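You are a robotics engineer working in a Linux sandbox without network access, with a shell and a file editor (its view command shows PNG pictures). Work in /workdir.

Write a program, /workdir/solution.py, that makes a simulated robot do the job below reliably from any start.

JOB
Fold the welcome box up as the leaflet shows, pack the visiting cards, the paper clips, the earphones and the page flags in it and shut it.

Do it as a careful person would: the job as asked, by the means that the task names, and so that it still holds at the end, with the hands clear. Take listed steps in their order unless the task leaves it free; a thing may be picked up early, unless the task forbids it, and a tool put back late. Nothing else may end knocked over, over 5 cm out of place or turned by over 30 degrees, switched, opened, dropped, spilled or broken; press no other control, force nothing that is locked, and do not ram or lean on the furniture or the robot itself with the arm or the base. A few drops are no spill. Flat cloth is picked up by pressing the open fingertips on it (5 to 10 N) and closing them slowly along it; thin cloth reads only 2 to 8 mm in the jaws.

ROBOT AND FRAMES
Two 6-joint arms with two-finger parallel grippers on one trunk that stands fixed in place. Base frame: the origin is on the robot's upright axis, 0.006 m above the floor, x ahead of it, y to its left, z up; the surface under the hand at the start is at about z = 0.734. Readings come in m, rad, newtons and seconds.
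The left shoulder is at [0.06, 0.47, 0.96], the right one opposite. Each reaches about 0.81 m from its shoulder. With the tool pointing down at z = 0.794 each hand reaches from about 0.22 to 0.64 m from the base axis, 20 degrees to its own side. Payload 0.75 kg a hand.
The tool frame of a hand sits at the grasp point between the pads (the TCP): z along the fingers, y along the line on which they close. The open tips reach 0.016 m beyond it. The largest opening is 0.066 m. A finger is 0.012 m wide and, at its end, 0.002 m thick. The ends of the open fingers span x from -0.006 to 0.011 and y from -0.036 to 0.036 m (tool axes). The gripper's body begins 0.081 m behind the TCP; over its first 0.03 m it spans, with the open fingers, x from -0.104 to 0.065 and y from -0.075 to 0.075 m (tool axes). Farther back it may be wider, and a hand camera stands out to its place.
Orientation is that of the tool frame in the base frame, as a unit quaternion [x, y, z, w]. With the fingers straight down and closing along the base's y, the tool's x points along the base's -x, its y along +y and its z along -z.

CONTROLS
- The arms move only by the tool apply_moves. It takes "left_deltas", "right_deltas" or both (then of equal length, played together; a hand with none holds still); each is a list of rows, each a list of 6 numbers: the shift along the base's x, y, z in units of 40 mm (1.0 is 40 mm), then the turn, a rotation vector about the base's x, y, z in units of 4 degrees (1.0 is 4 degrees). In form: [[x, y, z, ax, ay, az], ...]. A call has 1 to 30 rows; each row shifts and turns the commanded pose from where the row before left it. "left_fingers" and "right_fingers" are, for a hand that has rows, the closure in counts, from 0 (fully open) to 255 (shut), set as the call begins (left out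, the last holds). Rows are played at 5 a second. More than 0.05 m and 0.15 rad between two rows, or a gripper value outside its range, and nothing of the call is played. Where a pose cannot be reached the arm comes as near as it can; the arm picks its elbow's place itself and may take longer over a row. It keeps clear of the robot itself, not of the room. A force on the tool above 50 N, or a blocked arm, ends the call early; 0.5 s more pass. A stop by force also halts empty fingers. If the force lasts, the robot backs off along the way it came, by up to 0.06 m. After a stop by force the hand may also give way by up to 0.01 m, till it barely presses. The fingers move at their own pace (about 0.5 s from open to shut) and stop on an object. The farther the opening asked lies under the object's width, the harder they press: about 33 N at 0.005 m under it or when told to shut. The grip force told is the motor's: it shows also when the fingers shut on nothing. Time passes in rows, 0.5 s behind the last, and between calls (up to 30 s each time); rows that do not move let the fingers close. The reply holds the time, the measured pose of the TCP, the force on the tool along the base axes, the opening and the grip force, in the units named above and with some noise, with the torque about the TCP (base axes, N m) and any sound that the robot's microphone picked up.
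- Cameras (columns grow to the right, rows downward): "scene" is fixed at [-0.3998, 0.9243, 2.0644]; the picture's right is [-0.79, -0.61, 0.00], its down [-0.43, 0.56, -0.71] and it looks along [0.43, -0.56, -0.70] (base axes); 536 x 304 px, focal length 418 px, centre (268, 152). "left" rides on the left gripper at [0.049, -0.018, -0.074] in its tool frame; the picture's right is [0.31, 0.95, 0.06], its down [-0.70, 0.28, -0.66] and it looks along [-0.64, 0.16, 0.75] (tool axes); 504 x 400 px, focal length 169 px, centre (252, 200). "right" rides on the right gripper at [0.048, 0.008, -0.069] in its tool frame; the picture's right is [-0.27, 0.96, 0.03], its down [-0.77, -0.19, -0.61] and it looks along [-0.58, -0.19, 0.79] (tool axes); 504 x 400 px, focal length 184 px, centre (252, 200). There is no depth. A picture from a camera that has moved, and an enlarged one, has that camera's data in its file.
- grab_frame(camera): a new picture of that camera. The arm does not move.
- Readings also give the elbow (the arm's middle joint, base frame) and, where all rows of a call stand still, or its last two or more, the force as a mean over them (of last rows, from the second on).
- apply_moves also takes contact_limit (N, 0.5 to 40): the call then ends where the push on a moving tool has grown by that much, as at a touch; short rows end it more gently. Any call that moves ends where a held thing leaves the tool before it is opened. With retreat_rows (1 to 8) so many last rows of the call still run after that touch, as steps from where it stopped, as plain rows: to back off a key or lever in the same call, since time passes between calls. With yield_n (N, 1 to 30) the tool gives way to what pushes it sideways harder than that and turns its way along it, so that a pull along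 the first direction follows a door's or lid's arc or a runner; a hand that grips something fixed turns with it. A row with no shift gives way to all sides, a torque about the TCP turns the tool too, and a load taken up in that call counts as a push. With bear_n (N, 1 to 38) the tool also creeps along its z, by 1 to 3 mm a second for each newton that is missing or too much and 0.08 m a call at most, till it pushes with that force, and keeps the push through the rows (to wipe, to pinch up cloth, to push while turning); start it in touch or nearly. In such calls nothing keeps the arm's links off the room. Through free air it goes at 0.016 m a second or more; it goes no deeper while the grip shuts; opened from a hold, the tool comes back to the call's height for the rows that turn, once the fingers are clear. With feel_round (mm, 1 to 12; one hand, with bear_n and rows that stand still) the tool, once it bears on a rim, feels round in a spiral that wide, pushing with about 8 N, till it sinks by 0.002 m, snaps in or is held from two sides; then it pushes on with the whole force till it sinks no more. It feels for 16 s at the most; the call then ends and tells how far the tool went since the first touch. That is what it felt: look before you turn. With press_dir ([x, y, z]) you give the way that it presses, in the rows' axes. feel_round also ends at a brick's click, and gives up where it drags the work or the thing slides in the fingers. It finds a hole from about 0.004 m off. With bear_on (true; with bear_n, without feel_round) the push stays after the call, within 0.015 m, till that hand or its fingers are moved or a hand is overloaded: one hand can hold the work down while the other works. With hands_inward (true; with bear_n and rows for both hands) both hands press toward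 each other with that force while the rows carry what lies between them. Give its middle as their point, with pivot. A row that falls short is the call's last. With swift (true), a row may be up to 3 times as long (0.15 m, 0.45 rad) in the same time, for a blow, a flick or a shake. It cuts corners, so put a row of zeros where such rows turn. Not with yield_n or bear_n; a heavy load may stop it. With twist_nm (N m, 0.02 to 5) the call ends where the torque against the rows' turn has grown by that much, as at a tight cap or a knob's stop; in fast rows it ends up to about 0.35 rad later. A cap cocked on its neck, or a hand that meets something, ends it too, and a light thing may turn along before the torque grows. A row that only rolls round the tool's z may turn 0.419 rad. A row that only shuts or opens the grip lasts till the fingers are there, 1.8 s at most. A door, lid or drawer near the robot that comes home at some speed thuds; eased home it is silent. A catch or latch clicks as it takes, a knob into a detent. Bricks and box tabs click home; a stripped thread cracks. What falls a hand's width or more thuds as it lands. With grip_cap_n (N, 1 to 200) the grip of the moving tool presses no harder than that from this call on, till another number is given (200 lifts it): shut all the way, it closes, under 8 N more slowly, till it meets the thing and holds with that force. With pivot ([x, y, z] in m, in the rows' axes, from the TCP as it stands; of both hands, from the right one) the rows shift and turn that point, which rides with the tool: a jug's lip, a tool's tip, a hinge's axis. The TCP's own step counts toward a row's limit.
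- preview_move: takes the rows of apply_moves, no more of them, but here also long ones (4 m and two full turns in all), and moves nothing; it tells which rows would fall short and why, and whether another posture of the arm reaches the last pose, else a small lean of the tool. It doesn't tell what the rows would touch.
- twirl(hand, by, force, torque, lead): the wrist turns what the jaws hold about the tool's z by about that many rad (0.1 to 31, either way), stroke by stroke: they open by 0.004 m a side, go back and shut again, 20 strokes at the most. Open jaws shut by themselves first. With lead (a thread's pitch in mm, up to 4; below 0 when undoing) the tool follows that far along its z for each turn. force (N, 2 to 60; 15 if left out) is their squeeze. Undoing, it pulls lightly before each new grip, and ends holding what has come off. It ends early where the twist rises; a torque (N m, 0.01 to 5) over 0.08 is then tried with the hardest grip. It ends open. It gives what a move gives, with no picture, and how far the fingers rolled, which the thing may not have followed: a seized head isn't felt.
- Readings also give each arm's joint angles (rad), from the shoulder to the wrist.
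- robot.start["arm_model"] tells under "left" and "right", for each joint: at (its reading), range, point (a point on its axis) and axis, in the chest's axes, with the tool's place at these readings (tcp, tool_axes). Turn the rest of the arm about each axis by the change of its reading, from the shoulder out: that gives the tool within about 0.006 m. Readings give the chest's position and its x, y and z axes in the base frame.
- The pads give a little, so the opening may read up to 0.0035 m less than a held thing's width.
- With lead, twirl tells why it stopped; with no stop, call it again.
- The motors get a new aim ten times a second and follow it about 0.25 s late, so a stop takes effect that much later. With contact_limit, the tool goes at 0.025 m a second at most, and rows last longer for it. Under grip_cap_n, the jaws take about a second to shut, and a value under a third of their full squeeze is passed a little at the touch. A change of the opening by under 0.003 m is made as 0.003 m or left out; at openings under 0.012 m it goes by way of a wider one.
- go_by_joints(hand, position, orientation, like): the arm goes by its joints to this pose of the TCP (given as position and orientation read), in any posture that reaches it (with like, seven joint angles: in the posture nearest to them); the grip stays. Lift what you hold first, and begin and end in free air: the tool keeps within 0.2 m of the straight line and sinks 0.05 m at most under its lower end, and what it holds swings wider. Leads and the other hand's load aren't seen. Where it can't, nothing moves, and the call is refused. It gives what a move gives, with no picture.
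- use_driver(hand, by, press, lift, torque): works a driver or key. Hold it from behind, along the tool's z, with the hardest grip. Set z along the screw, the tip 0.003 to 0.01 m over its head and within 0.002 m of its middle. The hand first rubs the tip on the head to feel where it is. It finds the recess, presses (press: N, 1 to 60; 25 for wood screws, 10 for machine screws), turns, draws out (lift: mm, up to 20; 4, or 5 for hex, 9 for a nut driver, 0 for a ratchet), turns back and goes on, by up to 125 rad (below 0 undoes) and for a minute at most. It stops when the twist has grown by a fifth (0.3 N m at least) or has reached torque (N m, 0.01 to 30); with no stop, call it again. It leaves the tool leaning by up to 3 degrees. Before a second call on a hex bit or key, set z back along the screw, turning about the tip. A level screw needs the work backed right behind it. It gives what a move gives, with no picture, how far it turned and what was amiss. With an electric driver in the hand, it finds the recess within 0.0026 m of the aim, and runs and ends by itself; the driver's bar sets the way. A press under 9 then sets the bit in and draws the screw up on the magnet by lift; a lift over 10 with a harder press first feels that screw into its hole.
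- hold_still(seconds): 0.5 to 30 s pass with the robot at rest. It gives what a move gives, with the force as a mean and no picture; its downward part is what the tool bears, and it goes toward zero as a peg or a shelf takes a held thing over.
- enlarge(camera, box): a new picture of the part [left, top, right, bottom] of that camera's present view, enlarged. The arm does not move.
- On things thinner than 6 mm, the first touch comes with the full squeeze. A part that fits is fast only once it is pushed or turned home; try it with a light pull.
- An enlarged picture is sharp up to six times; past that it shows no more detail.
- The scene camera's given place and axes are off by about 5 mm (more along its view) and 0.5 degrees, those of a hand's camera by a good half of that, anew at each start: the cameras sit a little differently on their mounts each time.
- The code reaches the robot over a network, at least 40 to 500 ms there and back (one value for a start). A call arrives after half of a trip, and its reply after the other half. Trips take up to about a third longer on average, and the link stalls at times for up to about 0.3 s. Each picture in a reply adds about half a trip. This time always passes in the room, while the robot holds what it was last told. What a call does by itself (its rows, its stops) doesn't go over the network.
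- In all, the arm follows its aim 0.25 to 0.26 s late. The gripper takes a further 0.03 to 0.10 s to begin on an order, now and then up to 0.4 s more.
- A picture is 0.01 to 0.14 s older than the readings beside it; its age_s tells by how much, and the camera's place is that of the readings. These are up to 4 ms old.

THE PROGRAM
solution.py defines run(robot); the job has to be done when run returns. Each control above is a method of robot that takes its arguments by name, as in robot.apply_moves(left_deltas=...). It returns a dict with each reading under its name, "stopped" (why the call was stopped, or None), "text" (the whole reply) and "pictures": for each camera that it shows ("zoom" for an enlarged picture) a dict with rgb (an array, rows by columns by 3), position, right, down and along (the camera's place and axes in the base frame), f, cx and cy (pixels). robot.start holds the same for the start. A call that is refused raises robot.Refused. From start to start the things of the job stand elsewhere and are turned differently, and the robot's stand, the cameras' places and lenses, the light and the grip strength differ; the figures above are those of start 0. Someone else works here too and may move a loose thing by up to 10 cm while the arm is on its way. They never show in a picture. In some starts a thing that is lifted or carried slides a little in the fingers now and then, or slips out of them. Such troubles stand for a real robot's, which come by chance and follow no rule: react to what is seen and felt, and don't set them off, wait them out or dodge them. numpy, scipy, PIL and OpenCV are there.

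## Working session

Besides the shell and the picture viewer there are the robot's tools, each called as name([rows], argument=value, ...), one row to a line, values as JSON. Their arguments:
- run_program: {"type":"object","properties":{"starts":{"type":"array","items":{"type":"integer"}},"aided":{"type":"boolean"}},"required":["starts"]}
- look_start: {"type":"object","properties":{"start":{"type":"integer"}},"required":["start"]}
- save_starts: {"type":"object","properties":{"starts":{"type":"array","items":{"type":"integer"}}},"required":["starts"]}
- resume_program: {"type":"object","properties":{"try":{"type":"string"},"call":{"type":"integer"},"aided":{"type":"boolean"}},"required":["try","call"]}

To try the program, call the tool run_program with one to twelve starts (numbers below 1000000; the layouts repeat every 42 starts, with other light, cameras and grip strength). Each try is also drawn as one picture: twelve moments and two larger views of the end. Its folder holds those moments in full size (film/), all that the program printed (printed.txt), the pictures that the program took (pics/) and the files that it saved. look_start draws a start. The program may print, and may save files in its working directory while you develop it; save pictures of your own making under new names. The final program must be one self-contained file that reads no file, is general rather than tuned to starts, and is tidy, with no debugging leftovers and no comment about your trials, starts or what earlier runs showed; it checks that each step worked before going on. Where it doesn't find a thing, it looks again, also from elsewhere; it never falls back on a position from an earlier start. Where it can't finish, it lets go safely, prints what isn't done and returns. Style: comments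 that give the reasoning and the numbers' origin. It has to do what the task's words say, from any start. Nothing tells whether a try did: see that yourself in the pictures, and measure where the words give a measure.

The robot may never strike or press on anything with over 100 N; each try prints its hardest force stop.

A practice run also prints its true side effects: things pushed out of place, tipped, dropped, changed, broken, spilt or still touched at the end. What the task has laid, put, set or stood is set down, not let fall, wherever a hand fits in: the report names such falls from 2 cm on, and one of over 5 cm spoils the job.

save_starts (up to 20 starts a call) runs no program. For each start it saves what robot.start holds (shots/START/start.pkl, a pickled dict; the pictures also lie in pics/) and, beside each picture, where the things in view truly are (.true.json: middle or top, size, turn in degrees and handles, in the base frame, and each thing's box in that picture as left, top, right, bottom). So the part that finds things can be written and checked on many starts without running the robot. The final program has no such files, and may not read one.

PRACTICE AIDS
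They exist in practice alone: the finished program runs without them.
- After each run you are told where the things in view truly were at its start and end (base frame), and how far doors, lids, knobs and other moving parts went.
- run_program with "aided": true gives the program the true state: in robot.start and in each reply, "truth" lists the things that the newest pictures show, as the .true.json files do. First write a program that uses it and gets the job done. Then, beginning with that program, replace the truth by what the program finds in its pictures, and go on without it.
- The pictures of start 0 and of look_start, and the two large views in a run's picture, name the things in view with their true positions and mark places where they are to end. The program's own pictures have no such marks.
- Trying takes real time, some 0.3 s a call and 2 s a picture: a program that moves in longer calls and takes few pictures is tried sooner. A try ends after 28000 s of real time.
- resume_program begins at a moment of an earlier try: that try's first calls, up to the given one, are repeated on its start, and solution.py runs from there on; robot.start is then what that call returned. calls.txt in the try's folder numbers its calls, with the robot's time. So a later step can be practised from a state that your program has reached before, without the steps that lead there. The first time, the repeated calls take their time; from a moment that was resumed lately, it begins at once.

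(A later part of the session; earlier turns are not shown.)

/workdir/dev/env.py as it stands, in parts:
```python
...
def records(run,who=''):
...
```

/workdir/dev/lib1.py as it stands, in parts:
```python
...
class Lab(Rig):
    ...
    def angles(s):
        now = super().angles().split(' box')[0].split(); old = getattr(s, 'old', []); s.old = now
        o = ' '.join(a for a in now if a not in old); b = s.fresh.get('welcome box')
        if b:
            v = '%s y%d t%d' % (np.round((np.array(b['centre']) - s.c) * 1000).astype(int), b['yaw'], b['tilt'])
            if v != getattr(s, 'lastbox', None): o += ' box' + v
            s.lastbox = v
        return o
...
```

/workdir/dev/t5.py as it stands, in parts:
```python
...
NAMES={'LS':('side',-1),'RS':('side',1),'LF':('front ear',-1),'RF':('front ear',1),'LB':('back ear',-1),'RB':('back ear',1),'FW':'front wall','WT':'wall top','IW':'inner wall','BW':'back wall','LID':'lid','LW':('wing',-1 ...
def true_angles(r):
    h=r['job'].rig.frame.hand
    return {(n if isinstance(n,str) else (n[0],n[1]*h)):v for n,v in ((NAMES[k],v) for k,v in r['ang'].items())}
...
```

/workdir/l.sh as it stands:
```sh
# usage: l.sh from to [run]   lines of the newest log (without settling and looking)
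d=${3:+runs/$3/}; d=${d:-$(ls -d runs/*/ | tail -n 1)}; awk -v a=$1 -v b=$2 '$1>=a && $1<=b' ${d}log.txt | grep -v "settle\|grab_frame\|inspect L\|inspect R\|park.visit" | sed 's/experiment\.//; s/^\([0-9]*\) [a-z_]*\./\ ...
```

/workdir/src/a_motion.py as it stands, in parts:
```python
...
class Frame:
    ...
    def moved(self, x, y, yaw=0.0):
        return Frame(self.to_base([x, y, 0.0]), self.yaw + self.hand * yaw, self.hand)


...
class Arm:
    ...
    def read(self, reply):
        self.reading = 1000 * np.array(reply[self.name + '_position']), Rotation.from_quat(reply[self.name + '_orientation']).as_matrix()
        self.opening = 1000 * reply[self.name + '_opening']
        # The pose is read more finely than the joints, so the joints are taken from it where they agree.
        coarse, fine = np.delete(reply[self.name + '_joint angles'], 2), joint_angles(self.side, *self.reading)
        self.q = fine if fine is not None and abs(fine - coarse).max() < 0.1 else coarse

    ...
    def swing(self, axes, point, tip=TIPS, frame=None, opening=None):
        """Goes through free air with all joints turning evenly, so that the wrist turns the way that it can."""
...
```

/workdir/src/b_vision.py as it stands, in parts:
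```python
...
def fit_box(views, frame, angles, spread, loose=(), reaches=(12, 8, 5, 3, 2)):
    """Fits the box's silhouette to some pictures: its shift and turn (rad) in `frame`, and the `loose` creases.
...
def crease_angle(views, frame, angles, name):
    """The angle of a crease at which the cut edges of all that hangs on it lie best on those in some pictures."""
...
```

```bash
cd /workdir && cat src/e_pack.py dev/harness.py dev/e1.py dev/e_shut.py dev/dry.py dev/t5.py dev/t6.py dev/util.py
```

```text
# ======================================================================== packing

# The hand as boxes in tool axes, from the pictures: the fingers' middle, their rail and the two cameras.
BULK = np.array([[(-20, -20, -35), (23, 20, -25)], [(-18, -75, -98), (20, 75, -72)],
                 [(38, -30, -105), (72, 30, -65)], [(-112, -23, -135), (-36, 23, -95)]])
# The hand may lean about the line on which its jaws close: the pack stays level.
GRIPS = [tool(heading, lean) for heading in (0, 180) for lean in range(-24, 25, 6)]
PADS, PAD_HEIGHT = (2.0, 0.0, 10.0), 12 * EZ      # the fingertips end 6 mm over the table


def discomfort(arm, frame, axes, obstacles):
    """How badly a grip at `frame` suits an arm; from about 1 on, a joint is at its end or the hand touches something."""
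    axes = frame.axes @ axes
    tcp = frame.to_base(PAD_HEIGHT) - axes @ PADS
    # The robot's platform ends at x = 185, 80 mm over the table. The leaflet slopes back from x = 570 or
    # farther, and no pack lies more than 50 mm behind its foot.
    x, y, z = frame.origin
    room = [(185, 80), *[(max(570, x - 50) + 0.73 * up, up) for up in (90, 120, 150)]]
    points = (np.vstack([obstacles, [(ahead, y + aside, z + up) for ahead, up in room for aside in range(-120, 121, 20)]]) - tcp) @ axes
    gap = np.maximum(BULK[:, None, 0] - points, points - BULK[:, None, 1]).max(2).min()
    return strain(arm.side, tcp + 40 * EZ, axes) + (max(20 - gap, 0) / 25) ** 3 + axes[2, 0] ** 2


class Packer:
    def __init__(self, rig, eyes):
        self.rig, self.eyes, self.views, self.guesses = rig, eyes, [], {}

    def survey(self, names, across=350):
        """Looks over the table on both sides, and lists for each pack where it may be, the likeliest place first."""
        self.views = []
        for arm in self.rig.arms:
            for ahead in (140, 40, -60):
                self.eyes.visit(arm, (180, -8 * (ahead > 0), 0.1 * (350 - across)), (ahead, across, 250))
                self.views.append(self.eyes.view(arm))
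            self.eyes.park(arm)
        for name in names:
            seen = [find_pack(view, name, Frame([view.place[0] + 110, across * view.arm.side, self.rig.frame.origin[2]]), (170, 260, 90), 15000)
                    for view in self.views]
            self.guesses[name] = sorted([pack for pack in seen if pack.score > 0.3], key=lambda pack: -pack.score)

    def plan(self, pack, goals):
        """The arm, the grip and the goal (either way round) that suit best, after their discomfort."""
        box = self.rig.frame.to_base(folded(self.eyes.angles, RIM_MARKS)[0, ::3])
        options = []
        for arm in self.rig.arms:
            for axes in GRIPS:
                taking = discomfort(arm, pack.frame, axes, box)
                options += [(taking + discomfort(arm, goal, axes, box), arm, axes, goal)
                            for either in goals if taking < 4 for goal in (either, either.moved(0, 0, 180))]
        return min(options, key=lambda option: option[0], default=(99.0, None, None, None))

    def take(self, name, goals):
        """Picks a pack up; gives the arm, its grip and the goal that it has chosen."""
        sweeps = [350, 120, 420]
        for _ in range(12):
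            if not self.guesses[name]:
                if not sweeps:
                    break
                self.survey([name], sweeps.pop(0))
                continue
            guess = self.guesses[name].pop(0)
            cost, arm, axes, goal = self.plan(guess, goals)
            if cost > 4:
                continue
            for other in self.rig.arms:
                if other is not arm and abs(other.tcp[1]) < 300:
                    self.eyes.park(other)
            # The pack may have been moved meanwhile, so the last look is taken from just above it.
            arm.swing(axes, PAD_HEIGHT - 150 * axes[:, 2], PADS, guess.frame, WIDE)
            arm.swing(axes, PAD_HEIGHT - 85 * axes[:, 2], PADS, guess.frame)
            view = self.eyes.view(arm)
            pack = find_pack(view, name, guess.frame, (20, 20, 20), 1000)
            if pack.score < 0.45:
                pack = find_pack(view, name, guess.frame, (130, 130, 90), 12000)
            elif self.grasp(arm, pack, axes):
                self.guesses[name] = [pack]
                return arm, axes, goal
            if pack.score > 0.35:
                self.guesses[name].insert(0, pack)
            arm.nudge(65 * EZ)
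        raise Trouble('the %s could not be picked up' % name)

    def grasp(self, arm, pack, axes):
        arm.go(axes, PAD_HEIGHT + 28 * EZ, tip=PADS, frame=pack.frame, opening=pack.size[1] + 16)
        arm.settle(1.2)
        arm.nudge(-28 * EZ, step=5)
        if arm.lag()[2] > -6:       # else a finger stands on the pack
            arm.nudge(*[ZERO] * 6, opening=0, grip_cap_n=12)
            if abs(arm.opening - pack.size[1]) < 6:
                return True
        arm.nudge(ZERO, ZERO, ZERO, 80 * EZ, opening=WIDE, grip_cap_n=200)
        return False

    def move(self, name, goals, way_in=None):
        """Carries a pack to one of some goals and sets it down. A pack that slips out is fetched again."""
        for _ in range(5):
            arm, axes, goal = self.take(name, goals)
            pack = self.guesses[name][0]
            first, *rest = way_in(arm, goal) if way_in else [goal.origin + 42 * EZ]
            arm.nudge(42 * EZ, step=10)
            if arm.opening > pack.size[1] - 8:
                arm.nudge((first[2] - pack.frame.origin[2] - 42) * EZ)
                arm.swing(axes, PAD_HEIGHT + goal.from_base(first), PADS, goal)
            if arm.opening > pack.size[1] - 8:
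                for point in rest:
                    arm.go(axes, PAD_HEIGHT + goal.from_base(point), tip=PADS, frame=goal, step=15)
                arm.settle(1.2)
                arm.go(axes, PAD_HEIGHT - 2 * EZ, tip=PADS, frame=goal, step=5)
            arrived = arm.opening > pack.size[1] - 8
            arm.nudge(ZERO, ZERO, ZERO, opening=max(arm.opening, pack.size[1]) + 5, grip_cap_n=200)
            arm.nudge(25 * EZ, step=5)
            arm.nudge(max(first[2] - arm.tcp[2], 80) * EZ)
            if arrived:
                self.guesses[name] = [pack._replace(frame=goal)]
                return arm
        raise Trouble('the %s kept slipping out of the fingers' % name)

    def clear(self, zones):
        """Sets aside every pack that lies in one of these convex zones of the table."""
        def gap(frame, size):
            corners = frame.to_base([(x, y, 0) * size / 2 for x in (-1, 0, 1) for y in (-1, 0, 1)])
            return -max(cv2.pointPolygonTest(zone, corner[:2], True) for zone in zones for corner in corners)

        for _ in range(8):
            self.survey(PACKS)
            in_the_way = [found[0] for found in self.guesses.values() if found and gap(found[0].frame, found[0].size) < 25]
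            if not in_the_way:
                return
            pack = in_the_way[0]
            side, masks = np.sign(pack.frame.origin[1]), [view.table() for view in self.views]
            # Bare table under the pack and under the open fingers beside it.
            patch = np.array([(x, y, 0) for x in np.linspace(-0.5, 0.5, 15) for y in np.linspace(-0.5, 0.5, 15)]) * (pack.size + [30, 40, 0])
            spots = []
            for spot in (Frame([x, side * y, pack.frame.origin[2]], yaw) for x in range(340, 621, 20) for y in range(290, 431, 20) for yaw in (0, 90)):
                bare = np.max([sample(mask, view.pixels(spot.to_base(patch))[None]) for view, mask in zip(self.views, masks)], axis=0).mean()
                spots.append((20 * (1 - bare) + max(40 - gap(spot, pack.size), 0) / 8 + norm(spot.origin - pack.frame.origin) / 1000, spot))
            spots.sort(key=lambda spot: spot[0])
            self.eyes.park(self.move(pack.name, [spot for cost, spot in spots[:8] if cost < spots[0][0] + 0.3]))

# ---- dev harness
import pickle, sys
np.set_printoptions(precision=1, suppress=True, linewidth=200)
CAL = {16: dict(left=[-5.9, 4.0, -7.5, 23.8, -9.2, 23.7, -0.0, -6.0, -5.2, -2.9, -2.5, 0.1, -2.8, 2.0, -1.2, -0.1, 0.0, -2.8, -5.9], right=[-13.4, 1.5, -7.8, 46.3, -12.1, -42.3, 4.7, -0.4, -3.6, -0.8, -3.7, -0.1, -3.4, -4.0, -3.7, 0.0, -0.0, -4.9, -2.4], box=([0.3665, -0.0171, 0.7478], -2.35)),
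 12: dict(left=[13.5, 0.9, -0.4, -47.7, 16.0, -32.5, 1.2, -2.1, 1.1, -3.9, -4.3, 0.6, 2.4, -2.4, -2.8, 0.1, -0.2, -3.3, -6.0], right=[5.3, 1.7, 1.4, -21.4, 4.4, 67.2, 1.1, 3.0, -2.5, -2.4, -2.5, 0.3, 1.4, 1.1, 0.2, 0.0, -0.3, -4.5, -4.0], box=([0.4034, -0.0115, 0.7418], -13.2))}
SHORT = {'left side': 'LS', 'right side': 'RS', 'left front ear': 'LF', 'right front ear': 'RF', 'left back ear': 'LB', 'right back ear': 'RB', 'front wall': 'FW', 'wall top': 'WT', 'inner wall': 'IW', 'back wall': 'BW', 'lid': 'LID', 'left lid wing': 'LW', 'right lid wing': 'RW', 'lid flap': 'FL'}
def _box(x0, x1, y0, y1, z0, z1, st=8):
    g = np.stack(np.meshgrid(*[np.linspace(a, b, int(abs(b - a) / st) + 2) for a, b in ((x0, x1), (y0, y1), (z0, z1))], indexing='ij'), -1)
    m = np.ones(g.shape[:3], bool); m[1:-1, 1:-1, 1:-1] = False
    return g[m]
_BODY = np.vstack([_box(-18, 20, -75, 75, -98, -72), _box(38, 72, -30, 30, -105, -65), _box(-112, -36, -23, 23, -135, -95), _box(-36, 22, -35, 35, -200, -100)])
def _cloud(arm, o):
    P = Posture(arm.side, joint_angles(arm.side, arm.tcp, arm.axes)); T, R, pt = P.tcp, P.axes, P.joint_points; f = []
    for s in range(0, 89, 4):
        for y in (o + .1 * s, o + min(.47 * s, 17 + .3 * (s - 36), 25.5)):
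            for x in np.linspace(max(-2 - .36 * s, -26), min(8 + .3 * s, 28), 4): f += [(x, y, 16 - s), (x, -y, 16 - s)]
    a = (pt[3] + (pt[2] - pt[3]) * np.linspace(0, 1, 20)[:, None])[:, None] + np.vstack([np.eye(3), -np.eye(3)]) * 30
    return T + np.array(f) @ R.T, np.vstack([T + _BODY @ R.T, a.reshape(-1, 3)])
import io
class _P(pickle.Pickler):
    def persistent_id(p, o): return 'spy' if type(o) is Spy else o.__name__ if isinstance(o, type) and globals().get(o.__name__) is o else None
def freeze(o):
    b = io.BytesIO(); _P(b).dump(o); return b.getvalue()
class Spy:
    """wraps the robot: counts calls, logs, saves state"""
    def __init__(s, robot):
        s.robot = robot; s.start = robot.start; s.Refused = robot.Refused; s.n = 0; s.job = None; s.states = {}; s.th = {}; s.old = []; s.oldbox = ''
        s.dry = type(robot).__name__ == 'Dry'; s.f = open('/dev/null' if s.dry else 'log.txt', 'w'); s.note(robot.start); s.r = robot.start; s.op = {}; s.pics = []
    def note(s, r):
        t = r.get('truth') or []
        if isinstance(t, dict): t = t['things']
        s.fresh = {x['name']: x for x in t}; s.th.update(s.fresh)
    def ang(s): return {b: s.th['welcome box ' + a]['now'] for a, b in SHORT.items() if 'welcome box ' + a in s.th}
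    def frame(s):
        f = s.job.rig.frame; yaw = f.yaw
        if s.dry or 'welcome box' not in s.th: return f
        c = np.array(s.th['welcome box']['centre']) * 1000
        for n, sg, off in (('back wall', 0, (0, 81.5)), ('front wall', 180, (0, -81.6)), ('left side', 90, (-86.5, 0)), ('right side', -90, (86.5, 0))):
            if 'welcome box ' + n in s.fresh:
                t = s.fresh['welcome box ' + n]; a = t['axis']; yaw = np.degrees(np.arctan2(a[1], a[0])) - sg
                if 'welcome box' not in s.fresh: c = np.array(t['pivot']) * 1000 - turn(EZ, yaw) @ [*off, 0]
                yaw = (yaw + 90) % 180 - 90; break
        return Frame([c[0], c[1], f.origin[2]], yaw, f.hand)
    def changes(s):
        now = ['%s%.0f' % kv for kv in s.ang().items() if abs(kv[1]) > .5]; o = ' '.join(a for a in now if a not in s.old); s.old = now
        if 'welcome box' in s.th:
            f = s.frame(); g = s.job.rig.frame; v = ' box%.0f,%.0f,%.0f' % (*g.from_base(f.origin)[:2], (f.yaw - g.yaw) * g.hand) + (' tilt%d' % s.th['welcome box']['tilt'] if s.th['welcome box']['tilt'] else '')
            v = v.replace('-0', '0')
            if v != s.oldbox: o += v
            s.oldbox = v
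        return o
    def __getattr__(s, name):
        def call(**k):
            r = getattr(s.robot, name)(**k); s.n += 1; s.note(r); s.k = k
            if name in ('grab_frame', 'enlarge'):
                s.f.write('%d %s %s %s\n' % (s.n, s.caller(), name, k['camera'])); s.pics.append(dict(n=s.n, caller=s.caller(), ang=s.ang(), th=dict(s.th), reply={**{a: b for a, b in r.items() if a not in ('truth', 'text')}, 'pictures': {c: {a: b for a, b in p.items() if a != 'rgb'} for c, p in r['pictures'].items()}}, job=None if s.dry else freeze(s.job)))
            else: s.r = r
            return r
        return call
    def caller(s):
        f = sys._getframe(2); o = []
        while f and len(o) < 2:
            if type(f.f_locals.get('self')).__name__ not in ('Arm', 'Rig') and f.f_code.co_name not in ('_take', 'call', 'sweep', '<lambda>', 'g'): o.append(f.f_code.co_name)
            elif f.f_code.co_name in ('settle', 'touch', 'press', 'insist', 'give_way'): o.append(f.f_code.co_name)
            if f.f_code.co_name == 'run': break
            f = f.f_back
        return '.'.join(o[::-1])
    def close(s):
        s.states[s.n] = freeze(s.job); s.f.close()
        if not s.dry: pickle.dump((s.states, s.pics), open('state.pkl', 'wb'))
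_take0, _set0, _follow0 = Rig.take, Arm.set_aim, Rig.follow
def _take(self, reply):
    s = self.robot
    if s.dry:
        for a in self.arms:
            P = Posture(a.side, a.q_aim); reply.update({a.name + '_position': P.tcp / 1000, a.name + '_orientation': Rotation.from_matrix(P.axes).as_quat(), a.name + '_joint angles': np.insert(a.q_aim, 2, 0), a.name + '_opening': max(s.op.get(a.name, 66), 8) / 1000})
    n = len(self.sounds); _take0(self, reply)
    if 'camera' in s.k: return
    arms = [a for a in self.arms if a.name + '_deltas' in s.k]; arms = [a for a in arms if a is not self.holder] or arms; o = ''
    for a in arms: o += ' %s %.0f,%.0f,%.1f e%.0f,%.0f,%.0f' % (a.name[0].upper(), *a.where(), *(a.where() - a.aim().point)) + (' f%.0f,%.0f,%.0f' % tuple(a.aim().force) if a.force.any() else '') + ' F%.0f,%.0f,%.0f' % tuple(-np.array(reply[a.name + '_wrist_force']) @ self.frame.axes) + (' w%.1f' % a.opening if a.name + '_fingers' in s.k else '')
    s.f.write('%d %s%s %s %s%s\n' % (s.n, s.caller(), o.replace('-0,', '0,'), s.changes(), ' '.join(self.sounds[n:]), ' STOP ' + reply['stopped'][:70] if reply['stopped'] else ' '.join(l for l in reply['text'].splitlines() if not l.startswith(('left_', 'right_', 'chest', 'clock', 'heard', 'truth')) and 'joints allow' not in l)[:200])); s.f.flush()
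def _set(self, point, axes, force):
    _set0(self, point, axes, force); s = self.rig.robot; q = self.q_aim
    if (q[2] < .35 or q[2] > 3.05 or q[4] < .25 or q[4] > 2.15 or abs(q[3]) > 3 or abs(q[5]) > 3 or q[1] > 1.18) and s.__dict__.get('w1') != s.n: s.w1 = s.n; print('UNREACH', s.n, s.caller(), self.name, self.aim().point.round(), q.round(2).tolist())
    if s.dry:
        from scipy.spatial import cKDTree
        C = [_cloud(a, s.op.get(a.name, 66) / 2) for a in self.rig.arms]
        if len(C) < 2: return
        d = cKDTree(np.vstack(C[0])).query(np.vstack(C[1]))[0].min(); z = min(c[1][:, 2].min() for c in C) - self.rig.frame.origin[2]
        pf = min(np.maximum(c[1][:, 0] - 185, c[1][:, 2] - 830).min() for c in C)
        if min(d, z + 5, pf) < 10 and s.__dict__.get('w2') != s.n: s.w2 = s.n; print('WARN', s.n, s.caller(), 'hands %d table %d platform %d' % (d, z, pf), *[a.aim().point.round().astype(int).tolist() for a in self.rig.arms])
def _follow(self, paths, step=30.0, openings=None, **k):
    for a, w in (openings or {}).items(): self.robot.op[a.name] = w
    _follow0(self, paths, step, openings, **k)
Rig.take, Arm.set_aim, Rig.follow = _take, _set, _follow
def _saving(f):
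    def g(self, *a, **k):
        f(self, *a, **k); s = self.robot
        if not s.dry: s.states[s.n] = freeze(s.job)
    return g
Rig.play, Rig.wait = _saving(Rig.play), _saving(Rig.wait)
def say(job, tag):
    s = job.rig.robot; print(s.n, tag, 't%.0f' % s.r['clock'], ' '.join('%s%.0f' % kv for kv in s.ang().items() if abs(kv[1]) > .5))
def shot(job, size=350, at=(0, 0, 30)):
    s = job.rig.robot
    if 'sc' not in s.__dict__: s.sc = s.grab_frame(camera='scene')['pictures']['scene']
    p = s.sc; d = job.rig.frame.to_base(at) / 1000 - p['position']; z = d @ p['along']; u, v = p['cx'] + p['f'] * (d @ p['right']) / z, p['cy'] + p['f'] * (d @ p['down']) / z; h = size / 2000 * p['f'] / z
    s.enlarge(camera='scene', box=[int(max(0, u - h * 1.76)), int(max(0, v - h)), int(min(536, u + h * 1.76)), int(min(304, v + h))])
def given(job, n):
    c = CAL[n]; job.rig.frame = Frame(np.array(c['box'][0]) * 1000, c['box'][1]); job.rig.frame = job.rig.robot.frame()
    for a in job.rig.arms:
        x = np.array(c[a.name]); a.zero = x[:6] / 1000; a.give = np.r_[0, x[15:], 0] / 1000; a.shift = x[12:15]; a.aim_here()
def run(robot):
    s = Spy(robot)
    if s.dry: Arm.touch = lambda self, direction=-EZ, reach=8: self.nudge(6 * unit(direction)) or True
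    if s.dry: Job.drag = lambda self: setattr(self.rig, 'frame', self.home)
    if STATE:
        class U(pickle.Unpickler):
            def persistent_load(u, n): return s if n == 'spy' else globals()[n]
        job = U(io.BytesIO(STATE)).load(); job.rig.robot = s
        if not s.dry:
            for a in job.rig.arms: a.read(robot.start)
    else: job = Job(Rig(s))
    s.job = job; s.n = CALL
    try: experiment(job)
    finally: s.close()
def _track(job): job.rig.frame = job.rig.robot.frame()
Job.track = _track
_etrack = Eyes.track
def _et(self, *a, **k):
    s = self.rig.robot
    if s.dry: return True
    f = _etrack(self, *a, **k)
    g = s.frame(); h = self.rig.frame
    s.f.write('%d TRACK %s err %.0f,%.0f,%.1f %s\n' % (s.n, f and '%d %.2f' % (f.points, f.share), *(h.origin - g.origin)[:2], h.yaw - g.yaw, ' '.join('%s=%.0f' % (short(n, h.hand), self.angles[n]) for n in (a[1] if len(a) > 1 else ())))); return f
def short(n, hand):
    if isinstance(n, str): return SHORT.get(n, 'FL')
    return SHORT[('right ' if n[1] * hand > 0 else 'left ') + n[0].replace('wing', 'lid wing')]
Eyes.track = _et
def experiment(job):
    job.rig.frame = job.rig.frame.moved(0, job.front.where()[1] + 78.4); job.press_tabs()
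    job.eyes.park(job.back); job.inspect(job.front, y=60)
    job.grip_wall(); job.slide_tray(-105); job.inspect(job.back); job.tuck_ear(1); job.tuck_ear(-1); job.inspect(job.back)
    job.lift_lid(); job.raise_back_wall(); job.lay_lid(); job.fold_lid_panels()
def experiment(job):
    L, R = job.back, job.front; job.track()
    ax = tool(270, 0, -45); tip = (-4, 0, 16)
    job.shut(62); say(job, 'half'); job.track()
    job.rig.holder = None; L.press((0, -1, -3)); R.nudge(-15 * EY, force=ZERO, step=2); job.track(); say(job, 'R off'); shot(job, 250, (0, 0, 50))
    R.go(ax, (0, -105, 60), (0, -95, 90), tip=tip); R.go(ax, (0, -61, 90), tip=tip, step=4); say(job, 'pushed'); shot(job, 250, (0, 0, 50))
    a = L.aim()
    job.rig.follow({R: [Aim((0, -65, 77), ax, tip, np.array([0, 2, -2])), Aim((0, -68, 64), ax, tip, np.array([0, 2, -2]))], L: [a._replace(axes=turn(EX, t) @ a.axes) for t in (5, 10)]}, 3, {L: 54}); say(job, 'down'); shot(job, 250, (0, 0, 50))
    R.go(ax, (0, -95, 64), (0, -85, 110), (0, -50, 110), tip=tip, step=8); say(job, 'R off'); shot(job, 250, (0, 0, 50))
    for z in (75, 65, 61, 58, 55): R.go(ax, (0, -53, z), tip=tip, step=3, force=(0, 0, -3))
    say(job, 'shut'); shot(job, 250, (0, 0, 50))
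    L.nudge(ZERO, 20 * EY + 20 * EZ, 150 * EY + 100 * EZ, force=ZERO, step=8); job.let_go(R); say(job, 'free'); shot(job, 250, (0, 0, 50))
import sys,pickle,importlib.util,numpy as np,io,contextlib
sys.path.insert(0,'dev')
n=int(sys.argv[1])
class Dry:
    Refused=KeyError
    def __init__(s):
        s.start=pickle.load(open(f'shots/{n}/start.pkl','rb'));s.r=dict(s.start);s.r['text']='heard: click, click';s.r['stopped']=None
    def apply_moves(s,**k): return s.r
    def hold_still(s,**k): return s.r
    def grab_frame(s,**k): return dict(pictures=s.r['pictures'])
    def enlarge(s,**k): return dict(pictures={'zoom':s.r['pictures']['scene']})
b=io.StringIO(); sys.path.insert(0,'.'); import solution
try:
    with contextlib.redirect_stdout(b): solution.run(Dry())
finally: print('\n'.join(l for l in b.getvalue().split('\n') if 'UNREACH' in l or 'WARN' in l)[:1800] or 'dry ok')
exec(open('dev/env.py').read())
NAMES={'LS':('side',-1),'RS':('side',1),'LF':('front ear',-1),'RF':('front ear',1),'LB':('back ear',-1),'RB':('back ear',1),'FW':'front wall','WT':'wall top','IW':'inner wall','BW':'back wall','LID':'lid','LW':('wing',-1),'RW':('wing',1),'FL':'flap'}
def true_angles(r):
    h=r['job'].rig.frame.hand
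    return {(n if isinstance(n,str) else (n[0],n[1]*h)):v for n,v in ((NAMES[k],v) for k,v in r['ang'].items())}
if 't5' in sys.argv[0]:
    R=[r for r in records(sys.argv[1]) if str(r['n']) in sys.argv[2].split(',')]
    sheet([overlay(r['view'],*([r['job'].rig.frame.to_base(folded(true_angles(r),RIM_MARKS)[0,::2])] if len(sys.argv)>4 else [])) for r in R],int(sys.argv[3]))
exec(open('dev/t5.py').read())
INV={v:k for k,v in NAMES.items()}
R=records(sys.argv[1],'inspect')
for r0,r in zip(R[::2],R[1::2]):
    A=true_angles(r);v=[r0['view'],r['view']];f=r['job'].rig.frame
    fit=fit_box(v,f,A,[8,8,.5,.002,.002,.05]);f=f.moved(*fit.shift[:2],np.degrees(fit.swing[2]));o=[]
    for n in [NAMES[k] for k in sys.argv[2].split(',')]:
        a,s=crease_angle(v,f,A,n);t=np.arange(-30,120);o.append('%s %d/%d %.2f/%.2f'%(INV[n],a,A.get(n,0),s.max(),s[abs(t-a)>15].max()))
    print(r['n'],fit.points,' | '.join(o))
import json,numpy as np,cv2
from PIL import Image
def load(f):
    p=json.load(open(f[:-4]+'.json'))
    for k in ['position','right','down','along']: p[k]=np.array(p[k],float)
    p['rgb']=np.array(Image.open(f).convert('RGB'));return p
def proj(p,X):
    d=np.asarray(X)-p['position']; z=d@p['along']
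    return np.stack([p['cx']+p['f']*(d@p['right'])/z,p['cy']+p['f']*(d@p['down'])/z],-1)
def truth(s):
    th={}
    for c in ['scene','left','right']:
        for t in json.load(open(f'/workdir/shots/{s}/pics/000_{c}.true.json'))['things']: th[t['name']]=t
    return th
```

```bash
cd /workdir && ls start0/pics runs/060_start14 runs/060_start14/film | head -40; sh l.sh 357 700 060_start14 | head -150
```

```text
runs/060_start14:
calls.txt
film
film.png
log.txt
pics
printed.txt
solution.py
state.pkl

runs/060_start14/film:
00_615s.png
01_647s.png
02_719s.png
03_757s.png
04_797s.png
05_848s.png
06_914s.png
07_964s.png
08_1018s.png
09_1072s.png
10_1189s.png
11_1190s.png

start0/pics:
000_left.json
000_left.png
000_right.json
000_right.png
000_scene.json
000_scene.png
358 let_go L -2,72,146.3 e-2,-3,-0 F0,1,4 LS92 RS90 LF90 RF90 LB84 RB83 FW90 WT71 IW109 box2,0,0 
359 press_tabs L -66,-73,55.7 e-2,3,-3 F3,-4,-4 w0.0 box2,1,0 
361 touch L -66,-76,51.9 e-2,0,2 F6,-9,-8 WT73 IW108 BW-1 box2,0,0 tilt1 
362 touch L -66,-77,51.8 e-2,-1,4 F5,-10,-9 IW107 
363 press L -65,-76,51.5 e0,1,-0 f0,0,-15 F-1,1,-17 WT74 IW106 box2,0,1 
364 press_tabs R 37,-77,2.9 e-1,4,-1 F2,0,-2 w13.2 LS91 FW89 WT86 IW93 click click
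365 press L -63,-61,29.0 e2,12,-19 f0,0,-28 F-4,3,-16 LS89 WT90 IW89 
366 press_tabs box2,1,1 
367 let_go L -64,78,158.3 e2,1,0 F-4,5,3 box1,0,1 
368 release_wall R 38,-77,2.8 e0,5,-1 F-2,-3,-1 w36.2 
369 release_wall R 36,-78,103.3 e-2,3,-1 F0,0,3 
374 TRACK 355 0.89 err -1,-1,-0.3 
375 grip_wall R 2,-78,109.9 e2,0,-0 F-7,-8,2 w36.0 box1,1,0 
376 grip_wall R 2,-78,59.9 e2,0,-0 F-1,0,-2 
379 grip_wall R 0,-79,16.1 e0,-1,1 F0,0,-2 
380 grip_wall R 0,-79,15.2 e0,-1,0 F-3,-1,-4 w8.8 FW90 IW90 
381 slide_tray R 0,-77,15.8 e0,1,1 F-5,-6,4 box1,2,1 
385 TRACK 437 0.97 err -1,-1,-0.1 
386 tuck_ear L 62,116,109.6 e0,0,-0 F0,-1,-2 w0.0 box1,1,0 
387 tuck_ear L 62,116,27.2 e0,1,-1 F0,1,-2 
389 tuck_ear L 59,43,28.8 e1,0,1 F11,-11,-4 RB152 box1,0,0 
390 tuck_ear RB150 
391 tuck_ear L 53,105,110.5 e2,0,0 F-1,1,3 RB90 box2,0,0 
392 tuck_ear L -63,114,109.6 e-2,-1,-0 F-6,8,2 w0.0 
393 tuck_ear L -63,114,29.2 e-1,-2,1 F0,1,-3 
395 tuck_ear L -57,42,29.6 e2,0,2 F5,-9,-2 LB150 
396 tuck_ear LB151 IW91 
397 tuck_ear L -48,103,110.6 e2,-1,1 F0,0,4 LB90 box1,0,0 
401 TRACK 444 0.97 err -1,-1,-0.0 
402 lift_lid L 2,349,153.1 e2,-1,3 F-6,1,3 w0.0 box1,1,0 
403 lift_lid L 0,344,97.9 e0,-1,3 F4,-2,-3 
404 lift_lid R -1,-85,16.8 e-1,0,1 F-1,-2,-2 box-1,-8,1 tilt27 
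406 shot enlarge scene
407 lift_lid L 0,264,64.1 e0,-1,2 F4,-2,-3 BW-2 LID-1 
408 lift_lid R 0,-78,17.0 e0,0,2 F3,4,-2 LID10 FL2 box1,3,-1 tilt2 
409 release_wall R 0,-78,17.2 e0,0,2 F0,1,-0 w35.7 FW89 WT89 IW90 LID1 box1,1,0 tilt14 
410 release_wall R 0,-78,115.8 e0,0,1 F0,1,4 
411 hold R 0,-17,101.2 e0,1,1 F-1,-1,-2 w65.8 
412 hold R 0,-18,12.7 e0,0,4 F4,2,-3 LID5 box1,2,-1 tilt10 
416 touch R 1,-18,2.1 e1,0,2 F5,2,-7 LID12 box2,3,-1 
417 press R 1,-18,1.6 e0,0,-1 f0,0,-24 F-2,-3,-22 LID13 
418 raise_back_wall L 4,137,15.2 e4,1,9 F5,-6,-4 BW61 LID10 box1,3,-1 
419 raise_back_wall L 4,137,8.0 e4,1,2 F4,-6,-4 LID9 
424 touch L -2,136,-0.8 e-2,0,2 F6,-8,-8 BW61 LID7 
425 raise_back_wall L -2,136,-0.8 e0,0,0 f0,0,-4 F-7,5,2 
426 raise_back_wall L -18,121,-0.4 e-16,-13,0 f0,-8,-3 F4,-6,-2 BW68 
427 raise_back_wall L -27,112,2.5 e-25,-22,3 f0,-13,-2 F3,-5,-0 BW72 
428 raise_back_wall L -38,85,29.5 e-11,17,-22 f0,-6,-5 F17,-32,-8 LB111 RB111 BW91 LID1 
429 raise_back_wall box1,2,-1 
430 raise_back_wall L -3,316,110.2 e-3,-1,0 F-5,2,5 LB90 RB90 BW42 FL1 
431 lay_lid L -116,288,210.5 e-4,-2,0 F-1,0,3 
432 lay_lid L -54,210,95.3 e-54,98,50 F5,-6,-2 LID-1 
433 lay_lid L -5,111,44.9 e-5,-1,-0 F7,-9,-1 BW35 
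434 shot enlarge scene
435 lay_lid L -4,130,2.2 e-4,6,-2 f0,1,-6 F-1,0,-15 
436 insist L -4,130,2.2 e-4,6,-2 f0,1,-4 F5,-6,-14 
437 insist L -4,130,2.2 e-4,6,-2 f0,1,-3 F3,-4,-13 
438 insist L -4,130,2.2 e-4,6,-2 f0,1,-2 F1,-2,-11 
439 insist L -4,130,2.3 e-4,6,-1 f0,1,-0 F1,-1,-10 
440 lay_lid 
441 lay_lid L -3,265,13.1 e-3,0,1 F-5,3,5 
442 let_go R 1,-18,111.4 e1,0,-1 F0,2,5 
443 hold R -3,158,98.3 e-3,2,-2 F8,8,0 w65.8 BW1 
444 hold R -3,157,8.0 e-3,1,-1 F6,6,-3 
446 touch R 0,156,2.4 e0,0,2 F5,6,-4 box1,2,-1 tilt1 
447 press R 0,156,1.5 e0,-1,-1 f0,0,-24 F-1,-3,-22 
448 shot enlarge scene
449 fold_lid_panels L -3,324,131.9 e-3,-1,-0 F-1,1,3 
453 TRACK 244 0.92 err -1,-2,-0.0 
454 pry L 123,222,81.0 e-4,-1,1 F9,-6,-1 w66.0 box1,2,0 tilt1 
455 pry L 123,222,8.0 e-3,-1,2 F5,-4,-2 
459 touch L 127,224,-0.7 e1,1,2 F10,-6,-5 
460 pry L 127,224,-0.7 e0,1,0 f0,0,-4 F-4,2,2 
461 pry L 122,225,-0.9 e-2,2,-0 f-7,0,-4 F-21,6,3 
462 give_way L 122,226,0.4 e0,3,1 f-7,0,-4 F-22,8,4 RW2 
463 pry L 122,225,3.8 e0,2,5 f-12,0,-2 F-20,4,4 RW7 
464 pry L 105,226,33.2 e-11,0,8 f-13,0,-2 F-14,2,-4 RW56 box1,2,1 tilt1 
465 pry L 124,226,25.9 e0,1,-0 F8,-5,-2 RW26 
466 pry L 125,225,96.6 e1,0,0 F-1,1,3 RW25 
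467 fold L 129,248,79.7 e0,0,-0 F-11,6,3 w66.0 
468 fold L 127,249,4.5 e-1,1,1 F7,-3,-2 
471 fold L 97,245,19.4 e-7,-3,-3 f-4,0,2 F-12,5,8 RW62 box1,2,1 tilt1 
472 fold L 53,250,11.4 e0,2,-0 f-1,0,-3 F-1,-1,-5 RW161 
473 fold RW164 
474 fold L 91,247,48.6 e0,-1,0 F7,-4,-1 RW98 
475 fold L 97,248,89.7 e0,0,-0 F-1,0,4 
479 TRACK 239 0.91 err -1,-2,-0.5 RW=99
480 pry L -127,224,78.7 e0,1,-1 F-1,2,-0 w66.0 box1,2,0 tilt1 
481 pry L -126,223,6.3 e0,0,0 F0,1,-2 box1,1,0 tilt1 
483 touch L -128,223,-3.4 e-2,0,-0 F3,-4,-3 
484 touch L -127,221,-4.6 e-1,-2,0 F3,-3,-2 
485 touch L -127,221,-6.2 e-1,-2,1 F3,-4,-2 
486 pry L -126,220,0.3 e0,-3,1 F-4,5,5 
487 pry L -122,222,0.2 e2,-1,1 f7,0,0 F11,-5,-5 
488 give_way L -122,222,-0.3 e0,-1,1 f7,0,0 F12,-6,-6 
489 pry L -122,222,-0.5 e0,-1,0 f12,0,0 F16,-7,-6 
490 pry L -119,222,15.6 e-3,0,-6 f13,0,-2 F16,-3,5 LW23 
491 insist L -78,227,30.2 e38,5,9 f14,0,0 F0,-1,4 LW6 
492 insist L -80,225,30.6 e36,4,9 f13,0,-2 F-2,1,3 
493 insist L -83,225,30.1 e33,3,9 f11,0,-5 F-2,3,2 
494 insist L -87,224,29.7 e28,2,8 f10,0,-7 F-1,2,-0 
495 insist L -92,226,28.0 e24,5,7 f8,0,-10 F1,-1,-2 
496 insist L -96,226,26.6 e19,4,5 f6,0,-12 F-1,-1,-2 
497 press L -94,224,31.1 e2,-2,5 F1,-2,1 
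498 pry L -106,226,106.5 e1,-1,-0 F-1,0,4 
502 TRACK 251 0.92 err -1,-1,0.1 
503 pry L -127,223,80.5 e1,0,1 F-4,6,2 w66.0 
504 pry L -127,223,7.5 e1,0,2 F-1,1,-3 
506 touch L -129,224,-2.5 e-1,1,0 F2,-4,-3 box1,2,0 tilt1 
507 touch L -128,222,-4.3 e0,-1,1 F2,-3,-3 
508 touch L -128,222,-6.0 e0,-1,1 F3,-3,-3 
509 pry L -128,221,0.1 e0,-2,1 F-3,5,4 
510 pry L -122,223,0.4 e4,0,1 f7,0,0 F9,-6,-5 LW5 
511 give_way L -122,223,-0.3 e0,0,1 f7,0,0 F12,-6,-4 LW4 
512 pry L -122,223,-0.7 e0,0,0 f12,0,0 F17,-7,-5 LW3 
513 pry L -117,223,17.4 e-2,0,-4 f13,0,-2 F16,-3,3 LW30 
514 insist L -110,221,23.8 e6,-2,3 f14,0,0 F11,-2,-0 LW47 box1,1,0 tilt1 
515 insist L -91,221,30.2 e24,-2,9 f13,0,-2 F4,2,4 LW76 
516 insist L -92,221,29.8 e24,-2,9 f11,0,-5 F3,2,2 
517 insist L -94,223,29.3 e21,0,8 f10,0,-7 F3,0,0 LW72 
518 insist L -96,224,28.3 e19,1,7 f8,0,-10 F1,0,-0 LW69 
519 insist L -100,225,26.5 e15,2,5 f6,0,-12 F2,0,-2 LW62 
520 press L -102,224,29.2 e-2,-1,3 F2,-3,2 LW60 box1,2,0 tilt1 
521 pry L -110,224,106.1 e0,0,-0 F-2,-1,3 LW39 
525 TRACK 219 0.88 err -1,-2,0.1 
526 pry L -125,223,81.5 e0,0,1 F-5,5,3 w66.0 
527 pry L -125,223,8.3 e0,0,2 F-2,0,-2 
529 touch L -126,224,-2.6 e0,1,0 F2,-4,-3 
530 touch L -126,223,-4.8 e0,0,0 F3,-5,-4 
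531 touch L -126,222,-5.7 e0,-1,1 F3,-3,-3 
532 pry L -126,222,-0.5 e-1,-1,1 F-2,3,4 
533 pry L -108,226,1.4 e15,3,2 f7,0,0 F4,-3,-2 
534 pry L -96,224,4.7 e27,1,6 f15,0,0 F5,-3,-2 LW58 
535 press L -99,225,3.7 e-3,1,-1 F1,-2,-2 LW55 
536 pry L -106,224,84.8 e0,0,0 F0,-1,4 LW39 
540 TRACK 221 0.88 err -1,-1,0.1 
541 pry L -126,223,79.9 e0,0,-0 F-3,5,3 w66.0 box1,1,0 tilt1 
542 pry L -127,223,5.8 e-1,0,-0 F0,1,-2 
544 touch L -127,223,-3.4 e0,0,-0 F1,-4,-4 
545 touch L -127,223,-4.3 e0,0,1 F2,-5,-3 
546 touch L -126,223,-6.2 e0,0,1 F2,-3,-3 
547 pry L -127,222,-0.9 e-1,-1,0 F-3,4,4 
548 pry L -108,223,3.1 e16,0,4 f7,0,0 F2,-1,-2 LW40 
549 pry L -93,224,4.9 e31,1,6 f17,0,0 F5,-2,-2 LW62 
550 press L -97,226,3.5 e-4,1,-1 F1,-1,-2 LW57 
551 pry L -103,225,84.6 e0,0,-0 F0,0,4 LW40 
555 TRACK 222 0.85 err -1,-1,0.1 
556 pry L -129,223,80.4 e0,0,0 F-4,5,2 w66.0 
557 pry L -130,223,7.6 e-1,0,2 F0,0,-2 
559 touch L -130,224,-2.9 e0,1,0 F2,-4,-2 
```

View /workdir/start0/pics/000_scene.png

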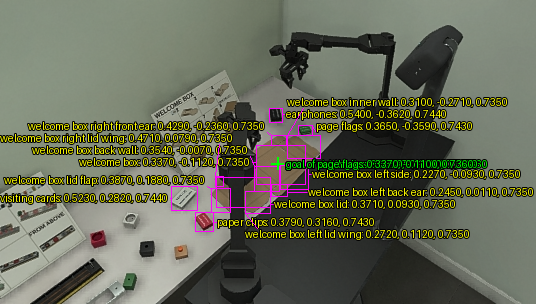

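```bash
cd /workdir && cat dev/env.py && cat > dev/t7.py <<'E'
exec(open('dev/t5.py').read())
INV={v:k for k,v in NAMES.items()}
R=records(sys.argv[1],'inspect')
for r0,r in zip(R[::2],R[1::2]):
    A=true_angles(r);v=[r0['view'],r['view']];f0=r['job'].rig.frame;o=[]
    for n in [NAMES[k] for k in sys.argv[2].split(',')]:
        B={**A,n:float(sys.argv[3])}
        fit=fit_box(v,f0,B,[8,8,.5,.002,.002,.05,15],[n]);f=f0.moved(*fit.shift[:2],np.degrees(fit.swing[2]));a0=fit.angles[n]
        a,s=crease_angle(v,f,B,n)
        fit=fit_box(v,f,{**A,n:a},[8,8,.5,.002,.002,.05,5],[n],reaches=(5,3,2))
        o.append('%s true %d fit %d scan %d both %d'%(INV[n],A.get(n,0),a0,a,fit.angles[n]))
    print(r['n'],fit.points,' | '.join(o))
E
python3 dev/t7.py 057 LS,RS 20; python3 dev/t7.py 060 LW,RW,FL 20 | tail -n 8
```

```text
import sys,glob,pickle,json,time;sys.path.insert(0,'/workdir/dev')
exec(''.join(open(f).read() for f in sorted(glob.glob('/workdir/src/*.py'))))
from PIL import Image
from util import truth
np.set_printoptions(precision=1,suppress=True,linewidth=200)
def true_frame(th):
    loc={'lid':(0,207.2),'left lid wing':(-100.8,210.3),'right lid wing':(100.8,210.3),'lid flap':(0,303.6),'back wall':(0,106.1),'left back ear':(-111,105.7),'right back ear':(111,105.7),'left front ear':(-111,-107.5),'right front ear':(111,-107.5),'inner wall':(0,-161.8),'front wall':(0,-106.3),'wall top':(0,-134.2)}
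    A=np.array([v for k,v in loc.items() if 'welcome box '+k in th]);B=1000*np.array([th['welcome box '+k]['centre'][:2] for k in loc if 'welcome box '+k in th])
    a=A-A.mean(0);b=B-B.mean(0);ang=np.degrees(np.arctan2((a[:,0]*b[:,1]-a[:,1]*b[:,0]).sum(),(a*b).sum()));t=th['welcome box']
    return Frame(np.r_[B.mean(0)-turn(EZ,ang)[:2,:2]@A.mean(0),1000*(t['centre'][2]+sum(t['foot_top_z']))/3-1.5],ang)
def overlay(view,*sets,k=1):
    im=cv2.resize(np.uint8(np.clip(view.colour*170,0,255)),None,fx=k,fy=k)
    for P,c in zip(sets,[(0,0,255),(255,0,0),(0,255,0)]):
        for u,v in (view.pixels(P)[view.depth(P)>10]+.5)*k-.5:
            if abs(u)+abs(v)<5000: cv2.circle(im,(int(round(u)),int(round(v))),1,c,-1)
    return im
def sheet(ims,cols,scale=1,f='pics/m.png'):
    h=max(i.shape[0] for i in ims);w=max(i.shape[1] for i in ims);ims=[np.pad(i,((0,h-i.shape[0]),(0,w-i.shape[1]),(0,0))) for i in ims];ims+=[ims[0]*0]*(-len(ims)%cols)
    Image.fromarray(cv2.resize(np.vstack([np.hstack(ims[i:i+cols]) for i in range(0,len(ims),cols)]),None,fx=scale,fy=scale,interpolation=cv2.INTER_AREA)).save('/workdir/'+f)
import io
class _U(pickle.Unpickler):
    def persistent_load(u,n): return None if n=='spy' else globals()[n]
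def thaw(b): return _U(io.BytesIO(b)).load()
def records(run,who=''):
    d=glob.glob('/workdir/runs/%s'%run)[0];out=[]
    F=sorted(glob.glob(d+'/pics/*.png'),key=lambda f:int(f.split('/')[-1].split('_')[0]));A=pickle.load(open(d+'/state.pkl','rb'))[1];F=F[-len(A):]
    for i,r in enumerate(A):
        if who not in r['caller']: continue
        (cam,p),=r['reply']['pictures'].items();f=[F[i]]
        if not f: continue
        p['rgb']=np.array(Image.open(f[0]).convert('RGB'));r['cam']=cam;r['pic']=p;r['job']=j=thaw(r['job'])
        arm={a.name:a for a in j.rig.arms}.get(cam);r['view']=View(p,j.eyes.white.get(cam,j.eyes.white['scene']),arm);out.append(r)
    return outTraceback (most recent call last):
  File "/workdir/dev/t7.py", line 3, in <module>
    R=records(sys.argv[1],'inspect')
  File "<string>", line 25, in records
IndexError: list index out of range
Traceback (most recent call last):
  File "/workdir/dev/t7.py", line 3, in <module>
    R=records(sys.argv[1],'inspect')
  File "<string>", line 25, in records
IndexError: list index out of range
```

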